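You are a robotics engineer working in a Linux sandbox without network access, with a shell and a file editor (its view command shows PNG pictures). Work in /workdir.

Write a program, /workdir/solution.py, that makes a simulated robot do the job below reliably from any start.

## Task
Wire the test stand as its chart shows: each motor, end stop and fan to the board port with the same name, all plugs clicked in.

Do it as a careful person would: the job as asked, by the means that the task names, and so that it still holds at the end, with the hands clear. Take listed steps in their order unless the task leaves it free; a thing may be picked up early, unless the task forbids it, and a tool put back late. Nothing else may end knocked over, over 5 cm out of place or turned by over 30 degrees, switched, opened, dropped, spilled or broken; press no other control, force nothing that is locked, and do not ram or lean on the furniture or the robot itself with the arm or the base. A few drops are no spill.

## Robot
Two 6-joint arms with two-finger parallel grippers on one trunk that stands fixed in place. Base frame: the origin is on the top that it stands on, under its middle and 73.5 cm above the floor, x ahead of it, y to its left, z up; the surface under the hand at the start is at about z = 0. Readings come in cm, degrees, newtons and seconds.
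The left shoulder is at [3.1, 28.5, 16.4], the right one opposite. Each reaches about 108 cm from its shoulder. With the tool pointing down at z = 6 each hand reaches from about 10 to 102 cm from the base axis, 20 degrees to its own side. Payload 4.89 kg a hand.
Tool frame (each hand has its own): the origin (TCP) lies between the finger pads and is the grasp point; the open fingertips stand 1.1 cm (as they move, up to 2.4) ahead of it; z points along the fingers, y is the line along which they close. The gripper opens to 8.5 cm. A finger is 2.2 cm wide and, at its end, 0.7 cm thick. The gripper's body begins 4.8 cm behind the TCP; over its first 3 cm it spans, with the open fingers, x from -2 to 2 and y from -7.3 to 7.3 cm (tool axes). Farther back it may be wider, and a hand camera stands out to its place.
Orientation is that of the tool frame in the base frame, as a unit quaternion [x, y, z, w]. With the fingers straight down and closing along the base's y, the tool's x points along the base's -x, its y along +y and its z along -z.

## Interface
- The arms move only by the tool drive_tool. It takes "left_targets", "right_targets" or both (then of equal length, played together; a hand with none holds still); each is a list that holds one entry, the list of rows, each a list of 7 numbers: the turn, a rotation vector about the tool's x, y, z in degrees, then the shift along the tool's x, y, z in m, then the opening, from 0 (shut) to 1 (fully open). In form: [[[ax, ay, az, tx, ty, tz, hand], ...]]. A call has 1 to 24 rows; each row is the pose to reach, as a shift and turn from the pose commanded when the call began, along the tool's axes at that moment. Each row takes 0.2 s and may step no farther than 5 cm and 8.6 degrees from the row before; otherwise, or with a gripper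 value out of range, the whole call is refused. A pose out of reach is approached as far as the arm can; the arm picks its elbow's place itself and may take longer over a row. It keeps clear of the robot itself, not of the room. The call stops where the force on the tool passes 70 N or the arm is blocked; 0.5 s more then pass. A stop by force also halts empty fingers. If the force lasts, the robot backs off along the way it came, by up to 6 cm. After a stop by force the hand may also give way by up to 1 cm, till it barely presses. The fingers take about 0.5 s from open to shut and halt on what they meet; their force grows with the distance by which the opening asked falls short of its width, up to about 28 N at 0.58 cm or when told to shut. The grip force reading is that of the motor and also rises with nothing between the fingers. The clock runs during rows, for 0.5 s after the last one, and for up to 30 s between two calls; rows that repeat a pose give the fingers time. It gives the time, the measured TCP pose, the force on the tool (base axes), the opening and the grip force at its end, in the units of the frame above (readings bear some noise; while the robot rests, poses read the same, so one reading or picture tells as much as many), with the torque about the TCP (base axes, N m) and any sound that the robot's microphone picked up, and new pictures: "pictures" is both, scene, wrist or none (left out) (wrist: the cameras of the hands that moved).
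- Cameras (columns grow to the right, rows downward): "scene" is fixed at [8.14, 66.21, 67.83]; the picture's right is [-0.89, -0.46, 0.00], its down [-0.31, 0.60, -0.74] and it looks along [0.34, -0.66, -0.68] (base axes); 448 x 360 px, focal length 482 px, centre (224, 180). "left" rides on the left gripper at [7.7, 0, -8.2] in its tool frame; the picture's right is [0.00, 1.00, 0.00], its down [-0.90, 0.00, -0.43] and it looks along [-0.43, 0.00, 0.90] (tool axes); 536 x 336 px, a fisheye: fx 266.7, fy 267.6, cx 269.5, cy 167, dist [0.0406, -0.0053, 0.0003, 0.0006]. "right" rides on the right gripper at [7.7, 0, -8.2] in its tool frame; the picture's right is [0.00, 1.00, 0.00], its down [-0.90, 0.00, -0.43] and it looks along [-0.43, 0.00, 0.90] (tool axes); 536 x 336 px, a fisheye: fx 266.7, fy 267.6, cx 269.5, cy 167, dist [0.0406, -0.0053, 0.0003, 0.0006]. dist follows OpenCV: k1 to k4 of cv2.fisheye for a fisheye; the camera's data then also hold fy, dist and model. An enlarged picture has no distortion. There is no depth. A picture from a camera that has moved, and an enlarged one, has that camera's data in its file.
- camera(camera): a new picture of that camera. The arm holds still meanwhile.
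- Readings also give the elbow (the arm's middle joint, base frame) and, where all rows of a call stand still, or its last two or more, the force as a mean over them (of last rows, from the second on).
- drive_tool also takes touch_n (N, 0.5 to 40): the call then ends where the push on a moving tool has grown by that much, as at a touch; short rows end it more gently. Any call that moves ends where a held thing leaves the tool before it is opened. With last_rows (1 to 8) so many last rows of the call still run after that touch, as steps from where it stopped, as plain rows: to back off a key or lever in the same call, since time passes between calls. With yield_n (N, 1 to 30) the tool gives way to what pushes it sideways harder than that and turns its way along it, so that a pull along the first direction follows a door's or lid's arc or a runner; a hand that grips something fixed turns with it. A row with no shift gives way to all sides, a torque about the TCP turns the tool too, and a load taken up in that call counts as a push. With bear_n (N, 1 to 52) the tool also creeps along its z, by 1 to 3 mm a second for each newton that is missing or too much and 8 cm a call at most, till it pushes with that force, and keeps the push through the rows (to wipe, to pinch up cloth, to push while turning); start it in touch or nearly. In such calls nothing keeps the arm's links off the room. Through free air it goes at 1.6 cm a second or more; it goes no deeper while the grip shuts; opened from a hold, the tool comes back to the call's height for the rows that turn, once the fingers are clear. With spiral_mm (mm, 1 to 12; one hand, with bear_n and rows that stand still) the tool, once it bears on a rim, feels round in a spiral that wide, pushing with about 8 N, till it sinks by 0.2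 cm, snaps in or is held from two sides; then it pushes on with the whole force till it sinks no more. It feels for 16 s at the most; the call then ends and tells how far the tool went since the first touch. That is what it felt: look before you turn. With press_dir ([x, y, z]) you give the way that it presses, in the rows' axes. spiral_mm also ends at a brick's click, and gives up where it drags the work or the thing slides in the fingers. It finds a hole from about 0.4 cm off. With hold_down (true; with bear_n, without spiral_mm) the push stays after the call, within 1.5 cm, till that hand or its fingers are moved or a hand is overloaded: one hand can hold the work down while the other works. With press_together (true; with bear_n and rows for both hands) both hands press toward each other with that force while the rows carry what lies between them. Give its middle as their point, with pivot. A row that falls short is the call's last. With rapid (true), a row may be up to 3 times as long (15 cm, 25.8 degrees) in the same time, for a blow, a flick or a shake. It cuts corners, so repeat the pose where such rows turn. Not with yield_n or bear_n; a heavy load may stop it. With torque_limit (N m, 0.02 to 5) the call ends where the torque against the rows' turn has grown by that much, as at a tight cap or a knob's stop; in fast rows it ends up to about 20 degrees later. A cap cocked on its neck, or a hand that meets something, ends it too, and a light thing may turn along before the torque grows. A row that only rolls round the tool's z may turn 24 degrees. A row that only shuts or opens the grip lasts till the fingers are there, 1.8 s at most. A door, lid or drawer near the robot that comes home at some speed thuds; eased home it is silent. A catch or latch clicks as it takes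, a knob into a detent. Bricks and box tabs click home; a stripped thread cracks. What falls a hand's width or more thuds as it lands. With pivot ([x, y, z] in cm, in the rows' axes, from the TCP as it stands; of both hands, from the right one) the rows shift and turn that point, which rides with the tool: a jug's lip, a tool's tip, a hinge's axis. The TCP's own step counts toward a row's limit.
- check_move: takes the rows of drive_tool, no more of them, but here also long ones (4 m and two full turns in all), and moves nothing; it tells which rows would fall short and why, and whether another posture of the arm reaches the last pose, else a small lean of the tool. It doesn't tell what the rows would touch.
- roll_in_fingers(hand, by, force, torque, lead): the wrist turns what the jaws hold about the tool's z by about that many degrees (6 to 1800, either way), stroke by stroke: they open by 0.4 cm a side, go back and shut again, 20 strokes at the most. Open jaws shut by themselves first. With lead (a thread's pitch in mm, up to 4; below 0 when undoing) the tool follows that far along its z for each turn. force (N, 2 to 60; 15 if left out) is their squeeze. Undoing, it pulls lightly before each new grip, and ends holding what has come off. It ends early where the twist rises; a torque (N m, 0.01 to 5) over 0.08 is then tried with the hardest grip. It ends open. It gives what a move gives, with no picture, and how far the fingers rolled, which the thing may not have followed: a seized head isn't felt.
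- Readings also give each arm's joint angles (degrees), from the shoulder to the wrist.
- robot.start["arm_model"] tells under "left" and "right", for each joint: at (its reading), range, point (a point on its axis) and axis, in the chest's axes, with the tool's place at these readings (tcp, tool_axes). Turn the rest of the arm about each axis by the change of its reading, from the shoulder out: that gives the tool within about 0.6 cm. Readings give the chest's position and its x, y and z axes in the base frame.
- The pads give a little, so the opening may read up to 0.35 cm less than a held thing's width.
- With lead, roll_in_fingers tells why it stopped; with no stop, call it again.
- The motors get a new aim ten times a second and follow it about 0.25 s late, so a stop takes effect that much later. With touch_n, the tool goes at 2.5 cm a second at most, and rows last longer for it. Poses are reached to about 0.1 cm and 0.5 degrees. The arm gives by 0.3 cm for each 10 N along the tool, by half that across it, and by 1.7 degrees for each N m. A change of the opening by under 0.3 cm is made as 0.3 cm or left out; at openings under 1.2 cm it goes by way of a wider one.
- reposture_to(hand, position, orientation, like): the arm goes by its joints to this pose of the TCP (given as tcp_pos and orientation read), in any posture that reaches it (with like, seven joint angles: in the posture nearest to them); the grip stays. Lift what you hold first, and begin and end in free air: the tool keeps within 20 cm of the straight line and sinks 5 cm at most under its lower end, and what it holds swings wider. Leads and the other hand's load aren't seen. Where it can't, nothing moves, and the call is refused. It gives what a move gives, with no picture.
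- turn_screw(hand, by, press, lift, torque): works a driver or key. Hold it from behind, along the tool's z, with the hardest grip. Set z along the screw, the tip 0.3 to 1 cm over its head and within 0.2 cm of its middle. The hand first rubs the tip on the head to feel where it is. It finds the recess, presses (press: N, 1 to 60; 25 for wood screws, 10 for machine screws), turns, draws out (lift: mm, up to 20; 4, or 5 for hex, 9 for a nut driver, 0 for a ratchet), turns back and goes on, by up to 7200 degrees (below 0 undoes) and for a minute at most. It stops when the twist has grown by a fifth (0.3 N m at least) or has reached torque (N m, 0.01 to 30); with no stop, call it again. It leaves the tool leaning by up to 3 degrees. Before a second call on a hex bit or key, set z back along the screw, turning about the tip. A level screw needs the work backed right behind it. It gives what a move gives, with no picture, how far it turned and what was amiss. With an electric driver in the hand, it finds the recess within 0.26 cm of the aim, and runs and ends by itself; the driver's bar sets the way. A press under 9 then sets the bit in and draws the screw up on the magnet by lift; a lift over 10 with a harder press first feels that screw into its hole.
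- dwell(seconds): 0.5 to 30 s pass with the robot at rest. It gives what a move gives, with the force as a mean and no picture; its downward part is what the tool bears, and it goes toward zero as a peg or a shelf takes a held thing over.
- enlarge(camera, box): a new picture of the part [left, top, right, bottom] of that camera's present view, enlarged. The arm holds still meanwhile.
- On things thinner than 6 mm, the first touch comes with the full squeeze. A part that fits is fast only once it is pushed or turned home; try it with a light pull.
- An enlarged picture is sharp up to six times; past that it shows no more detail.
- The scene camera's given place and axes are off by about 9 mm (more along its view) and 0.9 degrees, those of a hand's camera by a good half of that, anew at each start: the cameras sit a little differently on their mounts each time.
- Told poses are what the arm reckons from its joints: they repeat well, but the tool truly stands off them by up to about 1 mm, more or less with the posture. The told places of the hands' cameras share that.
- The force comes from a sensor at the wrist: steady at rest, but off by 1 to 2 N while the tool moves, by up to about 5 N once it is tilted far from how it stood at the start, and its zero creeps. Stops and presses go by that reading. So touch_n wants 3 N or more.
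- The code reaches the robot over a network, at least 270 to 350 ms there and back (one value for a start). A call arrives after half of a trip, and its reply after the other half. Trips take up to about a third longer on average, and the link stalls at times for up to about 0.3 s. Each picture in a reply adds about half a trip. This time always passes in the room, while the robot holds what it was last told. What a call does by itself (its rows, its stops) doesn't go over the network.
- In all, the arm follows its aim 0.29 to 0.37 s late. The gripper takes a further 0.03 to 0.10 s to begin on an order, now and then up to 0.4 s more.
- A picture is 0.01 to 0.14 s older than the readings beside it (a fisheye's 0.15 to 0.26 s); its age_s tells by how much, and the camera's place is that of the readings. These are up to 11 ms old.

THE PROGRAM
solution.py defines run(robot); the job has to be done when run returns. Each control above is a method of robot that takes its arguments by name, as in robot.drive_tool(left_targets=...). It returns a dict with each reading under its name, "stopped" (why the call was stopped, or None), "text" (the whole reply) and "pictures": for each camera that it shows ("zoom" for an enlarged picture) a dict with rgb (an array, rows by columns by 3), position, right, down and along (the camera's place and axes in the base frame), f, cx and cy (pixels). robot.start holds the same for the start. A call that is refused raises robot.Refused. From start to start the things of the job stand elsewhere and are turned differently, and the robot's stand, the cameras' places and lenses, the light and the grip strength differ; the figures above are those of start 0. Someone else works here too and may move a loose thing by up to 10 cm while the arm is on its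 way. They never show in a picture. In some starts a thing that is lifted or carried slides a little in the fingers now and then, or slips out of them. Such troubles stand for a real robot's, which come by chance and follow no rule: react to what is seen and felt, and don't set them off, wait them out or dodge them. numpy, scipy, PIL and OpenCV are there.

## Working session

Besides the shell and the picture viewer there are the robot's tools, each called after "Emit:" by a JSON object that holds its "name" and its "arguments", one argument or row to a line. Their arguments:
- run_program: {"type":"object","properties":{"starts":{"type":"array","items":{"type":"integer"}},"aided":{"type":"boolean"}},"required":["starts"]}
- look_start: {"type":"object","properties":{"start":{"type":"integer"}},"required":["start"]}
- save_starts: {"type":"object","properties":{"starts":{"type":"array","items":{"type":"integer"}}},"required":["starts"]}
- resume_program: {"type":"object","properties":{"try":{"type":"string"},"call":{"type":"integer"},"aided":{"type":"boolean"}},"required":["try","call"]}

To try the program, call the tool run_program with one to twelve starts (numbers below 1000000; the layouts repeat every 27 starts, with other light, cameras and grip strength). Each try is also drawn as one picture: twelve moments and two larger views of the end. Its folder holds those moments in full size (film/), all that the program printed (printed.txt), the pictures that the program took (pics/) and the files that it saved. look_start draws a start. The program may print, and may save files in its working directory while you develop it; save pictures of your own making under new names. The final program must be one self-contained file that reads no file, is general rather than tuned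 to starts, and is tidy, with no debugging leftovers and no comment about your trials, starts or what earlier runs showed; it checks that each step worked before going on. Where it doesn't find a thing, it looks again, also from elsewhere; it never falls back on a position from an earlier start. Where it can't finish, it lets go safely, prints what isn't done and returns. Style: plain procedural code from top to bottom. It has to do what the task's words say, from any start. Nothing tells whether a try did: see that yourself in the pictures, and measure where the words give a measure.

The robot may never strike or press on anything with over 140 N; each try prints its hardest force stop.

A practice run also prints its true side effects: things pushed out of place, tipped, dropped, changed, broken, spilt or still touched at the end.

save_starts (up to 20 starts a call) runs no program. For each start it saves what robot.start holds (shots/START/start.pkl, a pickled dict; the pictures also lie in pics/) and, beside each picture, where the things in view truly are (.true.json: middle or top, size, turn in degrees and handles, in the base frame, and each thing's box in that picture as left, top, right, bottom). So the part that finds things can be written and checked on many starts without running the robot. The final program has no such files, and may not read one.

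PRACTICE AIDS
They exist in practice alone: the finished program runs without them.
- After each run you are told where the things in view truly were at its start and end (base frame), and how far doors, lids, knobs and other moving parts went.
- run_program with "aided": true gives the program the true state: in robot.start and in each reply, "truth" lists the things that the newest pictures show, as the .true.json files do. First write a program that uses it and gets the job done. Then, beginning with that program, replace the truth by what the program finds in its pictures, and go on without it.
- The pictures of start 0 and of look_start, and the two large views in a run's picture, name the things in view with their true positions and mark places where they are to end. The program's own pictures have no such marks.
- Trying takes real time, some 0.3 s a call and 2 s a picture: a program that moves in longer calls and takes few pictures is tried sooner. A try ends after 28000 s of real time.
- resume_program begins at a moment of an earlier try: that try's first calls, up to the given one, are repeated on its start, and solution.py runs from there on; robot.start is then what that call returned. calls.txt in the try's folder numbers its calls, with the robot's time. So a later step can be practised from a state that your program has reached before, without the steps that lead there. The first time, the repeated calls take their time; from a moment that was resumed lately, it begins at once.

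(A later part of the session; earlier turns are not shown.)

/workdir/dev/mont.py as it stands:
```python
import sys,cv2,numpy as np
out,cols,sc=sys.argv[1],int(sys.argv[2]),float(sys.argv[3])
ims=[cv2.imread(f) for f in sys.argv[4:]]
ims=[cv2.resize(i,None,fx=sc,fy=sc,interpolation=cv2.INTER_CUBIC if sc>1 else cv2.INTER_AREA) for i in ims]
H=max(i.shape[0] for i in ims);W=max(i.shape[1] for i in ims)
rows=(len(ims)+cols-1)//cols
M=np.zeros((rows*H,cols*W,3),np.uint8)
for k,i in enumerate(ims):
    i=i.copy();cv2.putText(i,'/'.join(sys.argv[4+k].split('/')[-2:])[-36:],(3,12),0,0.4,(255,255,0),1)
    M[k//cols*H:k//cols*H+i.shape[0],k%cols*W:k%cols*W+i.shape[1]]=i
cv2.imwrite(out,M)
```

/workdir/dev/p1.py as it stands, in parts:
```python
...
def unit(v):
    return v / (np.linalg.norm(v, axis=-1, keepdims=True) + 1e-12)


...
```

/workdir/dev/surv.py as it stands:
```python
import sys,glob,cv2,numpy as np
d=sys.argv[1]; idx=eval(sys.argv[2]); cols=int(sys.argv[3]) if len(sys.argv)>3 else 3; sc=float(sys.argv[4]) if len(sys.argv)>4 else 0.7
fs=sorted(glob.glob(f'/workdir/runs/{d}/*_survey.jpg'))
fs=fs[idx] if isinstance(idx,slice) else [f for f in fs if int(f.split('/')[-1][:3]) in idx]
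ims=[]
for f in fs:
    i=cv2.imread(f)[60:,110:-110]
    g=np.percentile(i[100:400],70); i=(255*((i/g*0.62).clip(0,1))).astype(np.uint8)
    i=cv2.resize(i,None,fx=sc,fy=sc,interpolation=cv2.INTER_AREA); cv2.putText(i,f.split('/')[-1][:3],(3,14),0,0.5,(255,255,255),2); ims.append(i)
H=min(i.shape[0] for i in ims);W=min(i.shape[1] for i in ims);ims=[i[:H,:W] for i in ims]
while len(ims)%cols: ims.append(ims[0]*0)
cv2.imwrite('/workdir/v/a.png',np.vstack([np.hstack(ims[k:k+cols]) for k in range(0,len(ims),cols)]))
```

Emit:
{"name": "run_program", "arguments": {
  "starts": [2,5,9,17],
  "aided": true
}}

```text
start 2: the program crashed; ended at 117 s after 66 calls; force stops 0; side effects: none; picture: runs/014_start2/film.png
truly, at the start (base frame, cm): red fan lead middle [23.4, 11.6, 0.2]; red lead plug middle [33.0, 12.4, 0.6], turned -97.0 degrees; red lead plug middle [32.5, 8.6, 0.6], turned -97.0 degrees; yellow end stop lead middle [21.8, -15.9, 0.2]; yellow lead plug middle [30.8, -19.1, 0.6], turned -121.0 degrees; yellow lead plug middle [28.8, -22.4, 0.6], turned -121.0 degrees; black motor lead middle [28.6, 0.8, 0.2]; black lead plug middle [37.9, 3.1, 0.6], turned -87.0 degrees; black lead plug middle [38.1, -0.7, 0.6], turned -87.0 degrees; black motor lead middle [24.7, 23.3, 0.3]; black lead plug middle [32.2, 29.5, 0.6], turned -61.0 degrees; black lead plug middle [33.8, 26.0, 0.6], turned -60.0 degrees; black motor lead middle [20.9, -6.6, 0.2]; black lead plug middle [29.7, -2.6, 0.6], turned -77.0 degrees; black lead plug middle [30.5, -6.3, 0.6], turned -77.0 degrees; black motor lead middle [24.5, -31.2, 0.2]
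truly, at the end (base frame, cm): red fan lead middle [9.9, 10.4, 1.4]; red lead plug middle [18.7, 19.5, 0.7], turned -76.0 degrees; red lead plug middle [17.2, 3.8, 0.8], turned -80.0 degrees; yellow end stop lead middle [21.8, -15.9, 0.2]; yellow lead plug middle [30.8, -19.1, 0.6], turned -121.0 degrees; yellow lead plug middle [28.8, -22.4, 0.6], turned -121.0 degrees; black motor lead middle [28.6, 0.8, 0.2]; black lead plug middle [37.9, 3.1, 0.6], turned -87.0 degrees; black lead plug middle [38.1, -0.7, 0.6], turned -87.0 degrees; black motor lead middle [22.3, 27.4, 0.2]; black lead plug middle [31.1, 29.7, 0.6], turned -90.0 degrees; black lead plug middle [32.1, 27.3, 0.6], turned -82.0 degrees; black motor lead middle [20.9, -6.6, 0.2]; black lead plug middle [29.7, -2.6, 0.6], turned -77.0 degrees; black lead plug middle [30.5, -6.3, 0.6], turned -77.0 degrees; black motor lead middle [24.5, -31.2, 0.2]
Traceback (most recent call last):
  File "solution.py", line 750, in run
    view, leads = survey(hand, plugged)
                  ~~~~~~^^^^^^^^^^^^^^^
  File "solution.py", line 653, in survey
    view, leads = _survey(hand, plugged, *a, **k)
                  ~~~~~~~^^^^^^^^^^^^^^^^^^^^^^^^
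  File "solution.py", line 572, in survey
    return view, find_leads(view, plugged)
                 ~~~~~~~~~~^^^^^^^^^^^^^^^
  File "solution.py", line 396, in find_leads
    loose = [pose for pose in find_plugs(view, colour)
                              ~~~~~~~~~~^^^^^^^^^^^^^^
  File "solution.py", line 344, in find_plugs
    scores = plug_score(view, colour, poses) if len(poses) else np.zeros(0)
             ~~~~~~~~~~^^^^^^^^^^^^^^^^^^^^^
  File "solution.py", line 325, in plug_score
    return sum(weight * shows(view, name, placed(poses, points)).min(1).mean(1) for name, weight, points in terms)
  File "solution.py", line 325, in <genexpr>
    return sum(weight * shows(view, name, placed(poses, points)).min(1).mean(1) for name, weight, points in terms)
                        ~~~~~^^^^^^^^^^^^^^^^^^^^^^^^^^^^^^^^^^^
  File "solution.py", line 297, in shows
    return sample(view["maps"][name], project(view, points))
  File "solution.py", line 140, in sample
    values = cv2.remap(image, rows, None, cv2.INTER_LINEAR, borderMode=cv2.BORDER_REPLICATE)
cv2.error: OpenCV(4.12.0) /io/opencv/modules/imgproc/src/imgwarp.cpp:1713: error: (-215:Assertion failed) dst.cols < SHRT_MAX && dst.rows < SHRT_MAX && src.cols < SHRT_MAX && src.rows < SHRT_MAX in function 'remap'

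start 5: the program ran to its end; ended at 455 s after 250 calls; force stops 0; side effects: none; picture: runs/014_start5/film.png
truly, at the start (base frame, cm): red fan lead middle [20.3, 12.7, 0.2]; red lead plug middle [29.6, 10.5, 0.6], turned -115.0 degrees; red lead plug middle [28.0, 7.1, 0.6], turned -115.0 degrees; yellow end stop lead middle [27.3, -23.7, 0.2]; yellow lead plug middle [36.0, -20.3, 0.6], turned -73.0 degrees; yellow lead plug middle [37.1, -23.9, 0.6], turned -73.0 degrees; black motor lead middle [28.6, 0.3, 0.2]; black lead plug middle [37.8, 3.0, 0.6], turned -85.0 degrees; black lead plug middle [38.1, -0.7, 0.6], turned -85.0 degrees; black motor lead middle [25.3, 28.1, 0.2]; black lead plug middle [34.6, 30.5, 0.6], turned -86.0 degrees; black lead plug middle [34.8, 26.7, 0.6], turned -86.0 degrees; black motor lead middle [26.1, -13.5, 0.3]; black lead plug middle [34.8, -9.2, 0.6], turned -76.0 degrees; black lead plug middle [35.6, -13.0, 0.6], turned -76.0 degrees; black motor lead middle [20.6, -29.5, 0.2]
truly, at the end (base frame, cm): red fan lead middle [9.1, 10.0, 1.1]; red lead plug middle [15.4, 18.6, 1.0], turned -93.0 degrees; red lead plug middle [17.9, 2.2, 1.0], turned -83.0 degrees; yellow end stop lead middle [27.3, -23.7, 0.2]; yellow lead plug middle [36.0, -20.3, 0.6], turned -73.0 degrees; yellow lead plug middle [37.1, -23.9, 0.6], turned -73.0 degrees; black motor lead middle [33.9, 7.0, 1.5]; black lead plug middle [42.6, 14.4, 3.0], turned -90.0 degrees; black lead plug middle [42.6, -0.4, 3.0], turned -90.0 degrees; black motor lead middle [34.1, 10.8, 1.6]; black lead plug middle [42.5, 19.2, 2.9], turned -90.0 degrees; black lead plug middle [42.6, 2.8, 3.0], turned -90.0 degrees; black motor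 lead middle [26.1, -13.5, 0.3]; black lead plug middle [34.8, -9.2, 0.6], turned -76.0 degrees; black lead plug middle [35.6, -13.0, 0.6], turned -76.0 degrees; black motor lead middle [20.6, -29.5, 0.2]

start 9: the program ran to its end; ended at 519 s after 293 calls; force stops 0; side effects: none; picture: runs/014_start9/film.png
truly, at the start (base frame, cm): red fan lead middle [27.9, 11.9, 0.2]; red lead plug middle [36.4, 16.4, 0.6], turned -74.0 degrees; red lead plug middle [37.5, 12.7, 0.6], turned -74.0 degrees; yellow end stop lead middle [29.3, -25.2, 0.2]; yellow lead plug middle [37.5, -20.2, 0.6], turned -70.0 degrees; yellow lead plug middle [38.8, -23.8, 0.6], turned -70.0 degrees; black motor lead middle [23.4, 4.6, 0.2]; black lead plug middle [31.9, 9.6, 0.6], turned -70.0 degrees; black lead plug middle [32.7, 5.9, 0.6], turned -70.0 degrees; black motor lead middle [17.8, 27.7, 0.2]; black lead plug middle [26.8, 31.1, 0.6], turned -81.0 degrees; black lead plug middle [27.4, 27.3, 0.6], turned -81.0 degrees; black motor lead middle [20.4, -2.3, 0.2]; black lead plug middle [29.3, -0.2, 0.6], turned -86.0 degrees; black lead plug middle [30.2, -3.4, 0.6], turned -91.0 degrees; black motor lead middle [20.3, -26.9, 0.3]
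truly, at the end (base frame, cm): red fan lead middle [34.5, 23.2, 1.8]; red lead plug middle [41.8, 33.1, 1.3], turned -105.0 degrees; red lead plug middle [42.6, 14.2, 3.0], turned -90.0 degrees; yellow end stop lead middle [29.3, -25.2, 0.2]; yellow lead plug middle [37.5, -20.2, 0.6], turned -70.0 degrees; yellow lead plug middle [38.8, -23.8, 0.6], turned -70.0 degrees; black motor lead middle [34.0, 12.0, 1.5]; black lead plug middle [42.6, 19.4, 3.0], turned -90.0 degrees; black lead plug middle [42.6, 4.6, 3.0], turned -91.0 degrees; black motor lead middle [17.6, 27.9, 0.2]; black lead plug middle [26.5, 31.4, 0.6], turned -82.0 degrees; black lead plug middle [26.9, 29.3, 0.6], turned -67.0 degrees; black motor lead middle [20.4, -2.3, 0.2]; black lead plug middle [29.3, -0.2, 0.6], turned -86.0 degrees; black lead plug middle [30.2, -3.4, 0.6], turned -91.0 degrees; black motor lead middle [20.3, -26.9, 0.3]

start 17: the program crashed; ended at 34 s after 19 calls; force stops 0; side effects: none; picture: runs/014_start17/film.png
truly, at the start (base frame, cm): red fan lead middle [18.3, 18.5, 0.2]; red lead plug middle [27.8, 16.8, 0.6], turned -112.0 degrees; red lead plug middle [26.4, 13.2, 0.6], turned -112.0 degrees; yellow end stop lead middle [23.2, -13.3, 0.2]; yellow lead plug middle [32.7, -14.8, 0.6], turned -111.0 degrees; yellow lead plug middle [31.3, -18.4, 0.6], turned -111.0 degrees; black motor lead middle [16.3, 9.5, 0.2]; black lead plug middle [25.5, 6.9, 0.6], turned -117.0 degrees; black lead plug middle [23.8, 3.5, 0.6], turned -117.0 degrees; black motor lead middle [15.8, 29.8, 0.2]; black lead plug middle [24.0, 34.9, 0.6], turned -70.0 degrees; black lead plug middle [25.3, 31.3, 0.6], turned -70.0 degrees; black motor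 lead middle [24.3, -3.7, 0.2]; black lead plug middle [33.3, -0.4, 0.6], turned -81.0 degrees; black lead plug middle [33.9, -4.1, 0.6], turned -81.0 degrees; black motor lead middle [12.6, -24.8, 0.2]
truly, at the end (base frame, cm): red fan lead middle [18.3, 18.5, 0.2]; red lead plug middle [27.8, 16.8, 0.6], turned -112.0 degrees; red lead plug middle [26.4, 13.2, 0.6], turned -112.0 degrees; yellow end stop lead middle [23.2, -13.3, 0.2]; yellow lead plug middle [32.7, -14.8, 0.6], turned -111.0 degrees; yellow lead plug middle [31.3, -18.4, 0.6], turned -111.0 degrees; black motor lead middle [16.3, 9.5, 0.2]; black lead plug middle [25.5, 6.9, 0.6], turned -117.0 degrees; black lead plug middle [23.8, 3.5, 0.6], turned -117.0 degrees; black motor lead middle [15.8, 29.8, 0.2]; black lead plug middle [24.0, 34.9, 0.6], turned -70.0 degrees; black lead plug middle [25.3, 31.3, 0.6], turned -70.0 degrees; black motor lead middle [24.3, -3.7, 0.2]; black lead plug middle [33.3, -0.4, 0.6], turned -81.0 degrees; black lead plug middle [33.9, -4.1, 0.6], turned -81.0 degrees; black motor lead middle [12.6, -24.8, 0.2]
Traceback (most recent call last):
  File "solution.py", line 743, in run
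    view, leads = survey(hand, plugged)
                  ~~~~~~^^^^^^^^^^^^^^^
  File "solution.py", line 653, in survey
    view, leads = _survey(hand, plugged, *a, **k)
                  ~~~~~~~^^^^^^^^^^^^^^^^^^^^^^^^
  File "solution.py", line 572, in survey
    return view, find_leads(view, plugged)
                 ~~~~~~~~~~^^^^^^^^^^^^^^^
  File "solution.py", line 396, in find_leads
    loose = [pose for pose in find_plugs(view, colour)
                              ~~~~~~~~~~^^^^^^^^^^^^^^
  File "solution.py", line 344, in find_plugs
    scores = plug_score(view, colour, poses) if len(poses) else np.zeros(0)
             ~~~~~~~~~~^^^^^^^^^^^^^^^^^^^^^
  File "solution.py", line 325, in plug_score
    return sum(weight * shows(view, name, placed(poses, points)).min(1).mean(1) for name, weight, points in terms)
  File "solution.py", line 325, in <genexpr>
    return sum(weight * shows(view, name, placed(poses, points)).min(1).mean(1) for name, weight, points in terms)
                        ~~~~~^^^^^^^^^^^^^^^^^^^^^^^^^^^^^^^^^^^
  File "solution.py", line 297, in shows
    return sample(view["maps"][name], project(view, points))
  File "solution.py", line 140, in sample
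    values = cv2.remap(image, rows, None, cv2.INTER_LINEAR, borderMode=cv2.BORDER_REPLICATE)
cv2.error: OpenCV(4.12.0) /io/opencv/modules/imgproc/src/imgwarp.cpp:1713: error: (-215:Assertion failed) dst.cols < SHRT_MAX && dst.rows < SHRT_MAX && src.cols < SHRT_MAX && src.rows < SHRT_MAX in function 'remap'
```

```bash
cd /workdir && for s in 5 9; do grep -v survey runs/014_start$s/log.txt | cut -c1-200; done; python3 dev/surv.py 014_start9 'slice(0,12)' 4 0.55; cp v/a.png v/b.png;  python3 dev/surv.py 014_start5 'slice(0,12)' 4 0.55; python3 -c "
import cv2,numpy as np
cv2.imwrite('v/a.png',np.vstack([cv2.imread('v/a.png'),cv2.imread('v/b.png')]))"
```

```text
calibrate [43.   -2.55  0.    0.  ] [43.46 -2.02  0.03 -0.08] [-0.31  0.26 -0.59] [-0.14  0.61  0.01] 0.96
cord 0.27 [-29.76  17.78   2.42] [-29.73  17.72   2.39]
   lift 4 [([-15.9, 14.4, 0.6], -37.0, 88), ([-16.7, 9.3, 0.6], -20.0, 89)] [-0.7 -0.6  0.2]
   lift 8 [([-16.6, 15.1, 0.9], -31.0, 69), ([-18.0, 9.6, 0.8], -20.0, 73)] [ 0.2 -0.4  0. ]
   lift 12 [([-19.4, 15.9, 1.1], -31.0, 54), ([-20.3, 10.4, 1.1], -24.0, 55)] [ 0.1 -0.6 -0.2]
   lift 16 [([-23.7, 21.6, 1.6], -13.0, 23), ([-25.0, 12.3, 1.6], -19.0, 28)] [ 0.  -0.4 -0.7]
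   lift 20 [([-30.3, 21.5, 4.4], -16.0, 9), ([-32.3, 15.2, 4.2], -14.0, 10)] [-0.4 -0.6 -0.2]
cord 0.27 [-20.9   19.73   2.39] [-20.93  19.68   2.39]
right black 16.4 [-5.95  5.34  2.  ] [-5.88  5.11  5.  ] 1.41 [-0.35 -0.    2.21] 133.4
    0.06:1 0.18:5 0.28:10 0.38:12 0.67:12 0.90:14 snap
right black 1.6 [ -5.72   1.92 -43.  ] [ -5.75   1.75 -41.5 ] 1.41 [-0.36  0.    2.26] 185.1
    0.04:2 0.15:4 0.19:11 0.44:11 0.77:10 snap
right black 4.8 [-8.83 28.97  3.5 ] [-8.9 28.8  2. ] 1.41 [-0.38  0.    2.27] 232.3
    0.07:0 0.19:3 0.30:8 0.49:11 0.73:9 0.93:11 snap
right black 21.2 [-11.27  22.94  71.5 ] [-11.34  22.81  71.5 ] 1.41 [-0.38  0.    2.27] 287.4
    0.09:2 0.19:4 0.32:8 0.55:9 0.73:9 snap
   stop: stopped in row 2 (right hand): the force on the tool changed by as much as was asked; the commanded pose now lies on the row's line, as far along as the tool got [-38.31  20.97   2.68] [-0.1 
cord None [-38.31  20.97   2.68] [-38.32  21.04   2.39]
   stop: None [-24.06  26.98   3.31] [ 0.4 -0.6  3.2] 3.63
   stop: None [-24.43  26.84   5.47] [-0.2 -0.9  0. ] 3.57
right yellow 8.0 [-25.5   13.52   5.  ] [-25.43  13.36   6.5 ] 1.81 [-0.4  0.   2.3] 379.2
   stop: stopped in row 2 (right hand): the force on the tool changed by as much as was asked; the commanded pose now lies on the row's line, as far along as the tool got [-39.01  11.26   2.71] [-0.7 
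cord None [-39.01  11.26   2.71] [-39.02  11.17   2.39]
right red 11.2 [-25.74   4.35  10.  ] [-25.67   4.21  12.  ] 1.85 [-0.42  0.    2.27] 445.6
calibrate [43.65  3.35  0.    0.5 ] [43.46  2.95  0.01 -0.21] [-0.13 -0.36 -0.17] [ 0.09 -0.2   0.7 ] 0.96
cord 0.29 [-22.45   6.94   2.48] [-22.4    6.89   2.39]
   lift 4 [([-10.4, 15.1, 0.6], 10.0, 90), ([-7.4, 9.3, 0.6], 20.0, 90)] [ 0.6 -0.3  0.2]
   lift 8 [([-12.0, 15.6, 0.8], 19.0, 76), ([-8.7, 8.8, 0.8], 23.0, 76)] [-0.   0.1 -0.2]
   lift 12 [([-14.4, 15.1, 1.1], 24.0, 55), ([-10.3, 7.8, 1.5], 21.0, 54)] [ 0.3 -0.3 -0.5]
   lift 16 [([-19.3, 13.2, 1.6], 29.0, 24), ([-14.3, 5.7, 2.2], 21.0, 34)] [ 0.5  0.  -0.2]
   lift 20 [([-23.0, 11.1, 4.5], 23.0, 3), ([-19.2, 4.3, 4.3], 22.0, 6)] [ 0.6 -0.8 -0.5]
cord 0.29 [-21.91  21.24   2.44] [-21.93  21.24   2.39]
right black 16.4 [-11.89   6.76  18.  ] [-11.82   6.6   19.5 ] 1.41 [-0.42  0.    2.32] 133.3
    0.06:3 0.18:5 0.22:11 0.37:14 0.60:13 0.84:14 snap
right black 1.6 [ -8.39   3.09 -53.  ] [ -8.36   2.99 -51.5 ] 1.41 [-0.36  0.    2.26] 188.0
    0.03:1 0.19:6 0.23:10 0.36:15 0.57:14 0.87:14 snap
   stop: stopped in row 2 (right hand): the force on the tool changed by as much as was asked; the commanded pose now lies on the row's line, as far along as the tool got [-17.69  26.22   3.6 ] [-0.2 
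right black 4.8 [-16.83  26.64  16.5 ] [-16.86  26.47  18.5 ] None [-0.1  -0.    3.12] 234.4
   stop: stopped in row 2 (right hand): the force on the tool changed by as much as was asked; the commanded pose now lies on the row's line, as far along as the tool got [-33.93  19.28   2.72] [ 0.1 
cord None [-33.93  19.28   2.72] [-33.95  19.31   2.39]
right yellow 8.0 [-19.84  15.94 -51.5 ] [-19.9   15.77 -51.5 ] 1.41 [-0.36 -0.    2.22] 297.1
    0.07:2 0.17:4 0.27:8 0.46:12 0.67:11 0.88:14 snap
right yellow 25.8 [-24.33  25.03  65.  ] [-24.39  24.83  65.  ] 1.41 [-0.3  -0.    2.51] 354.4
    0.03:1 0.28:1 0.48:0 0.65:5 0.70:10 0.84:13 0.98:15 1.08:19 1.08:24 1.08:30 1.08:35 None
no reach [-33.06  10.27   0.18] (-11, 31.4)
right red 11.2 [-18.09  13.54  37.  ] [-18.12  13.41  37.  ] 1.41 [-0.39 -0.    2.27] 420.8
    0.02:2 0.19:6 0.25:10 0.32:15 0.44:20 0.81:16 snap
right red 30.4 [-22.82  22.7   58.5 ] [-22.85  22.43  58.5 ] 1.41 [-0.27 -0.    2.53] 474.2
    -0.11:3 -0.12:9 -0.12:17 -0.13:23 -0.11:28 0.06:31 0.19:34 None
```

View /workdir/v/a.png

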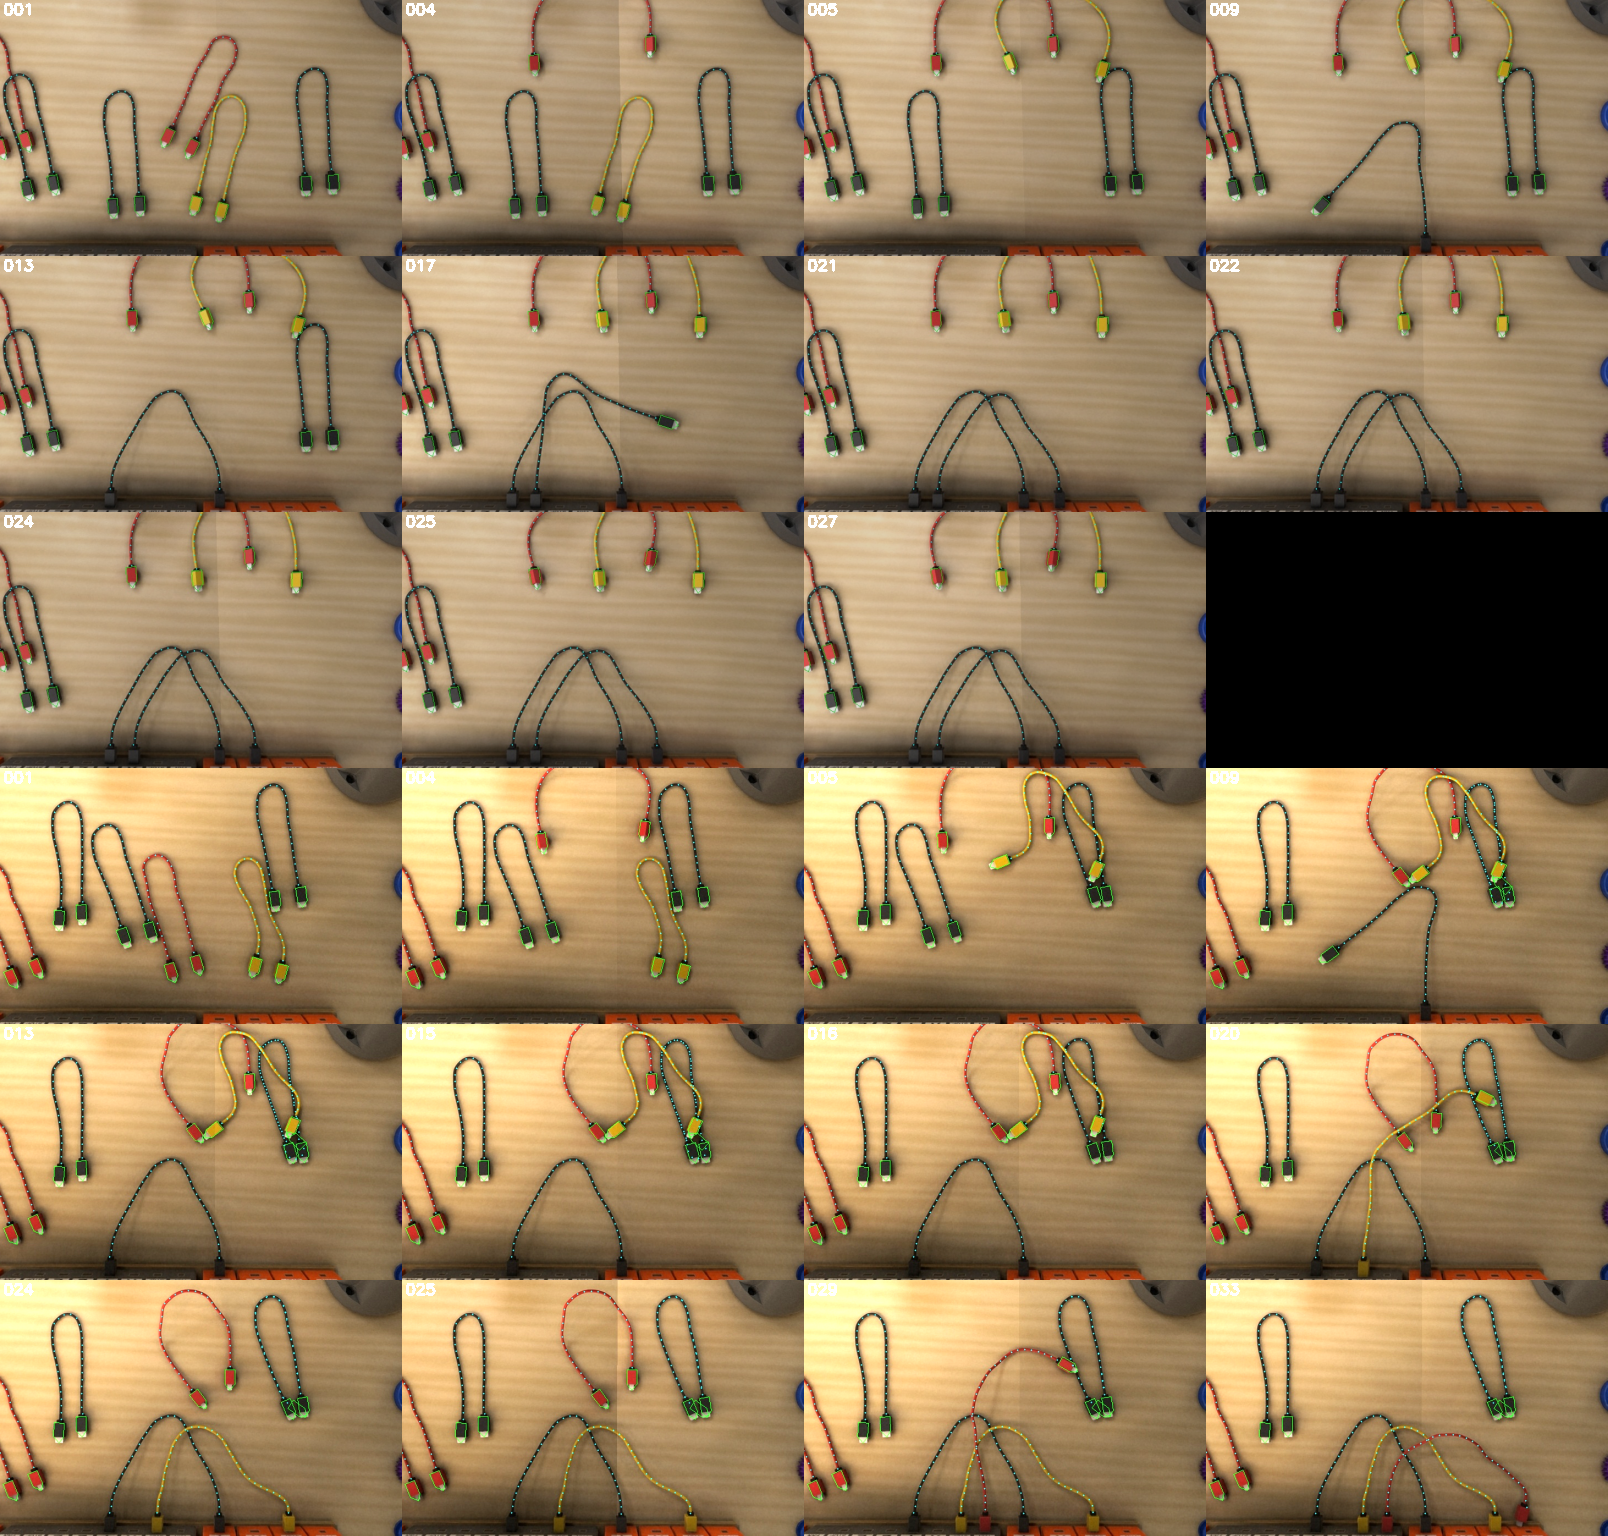

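```bash
cd /workdir
python3 dev/mont.py v/a.png 5 0.6 $(ls runs/014_start9/*_hand.png | head -6 | tail -5) $(ls runs/014_start9/*_in.png | head -6 | tail -5) $(ls runs/011_start17/*_hand.png | head -5) $(ls runs/011_start0/*_hand.png | tail -5)
```

```text
(no output)
```

View /workdir/v/a.png

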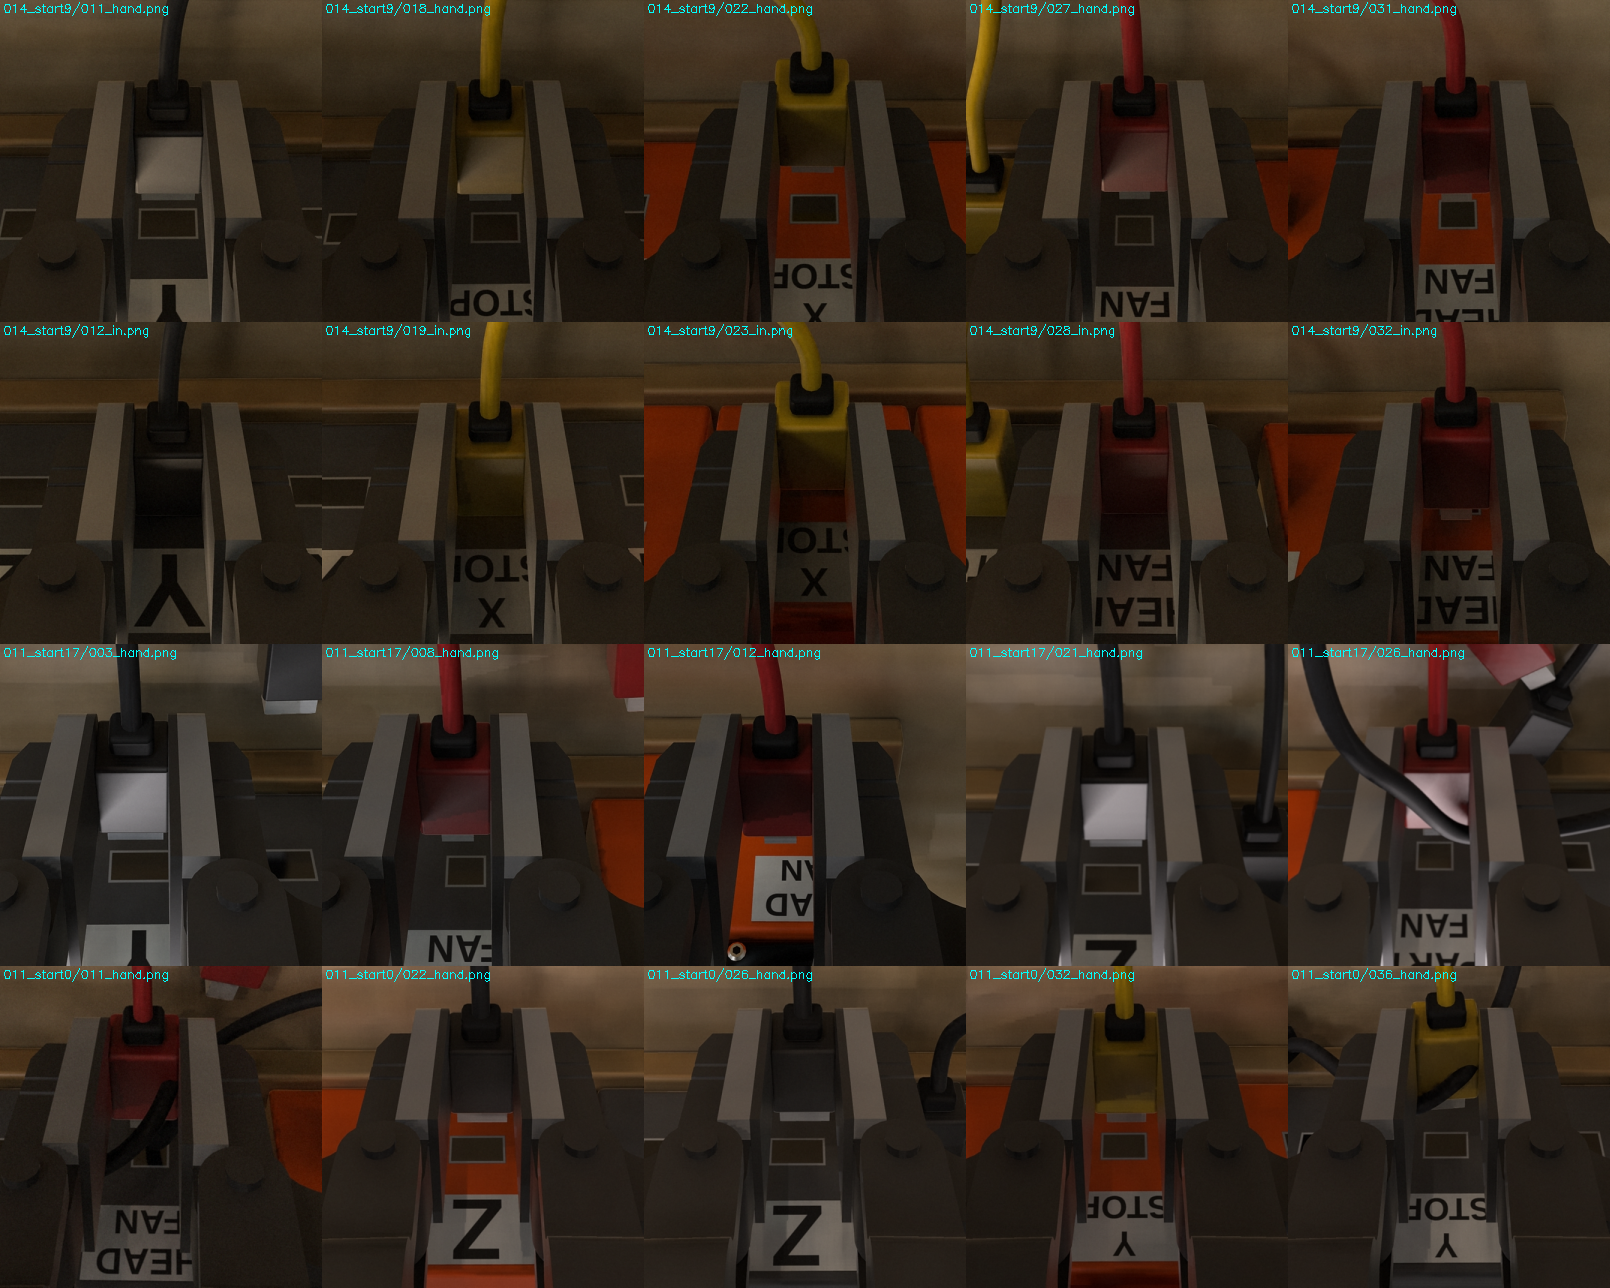

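```bash
cd /workdir; ls; ls dev runs; wc -l dev/*.py; cat dev/build.sh
```

```text
__pycache__
dev
pics
runs
shots
solution.py
start0
v
dev:
base0.py
build.sh
cal009.pkl
dbg.py
geo.py
mont.py
p1.py
p2.py
p3.py
p4.py
surv.py
t1.py
t2.py
t3.py
t4.py
t5.py
t6.py
t7.py
x1.py
x2.py
x_ba.npy

runs:
002_start1
004_start0
005_start0
006_start0
007_start0
008_start0
009_start1
009_start11
009_start12
009_start17
009_start2
009_start21
009_start22
009_start23
009_start3
009_start5
009_start7
009_start9
010_start0
010_start17
010_start2
010_start5
011_start0
011_start17
011_start5
012_start0
013_start0
014_start17
014_start2
014_start5
014_start9
   58 dev/base0.py
   56 dev/dbg.py
   19 dev/geo.py
   11 dev/mont.py
  250 dev/p1.py
  163 dev/p2.py
    0 dev/p3.py
  212 dev/p4.py
   12 dev/surv.py
   15 dev/t1.py
   12 dev/t2.py
   69 dev/t3.py
   13 dev/t4.py
   17 dev/t5.py
   27 dev/t6.py
   18 dev/t7.py
   32 dev/x1.py
   89 dev/x2.py
 1073 total
#!/bin/bash
cd /workdir/dev
if [ "$1" = final ]; then cat p1.py p2.py p3.py p4.py > ../solution.py; else cat p1.py p2.py p3.py p4.py dbg.py $1 > ../solution.py; fi
python3 -m py_compile ../solution.py && wc -l ../solution.py
```

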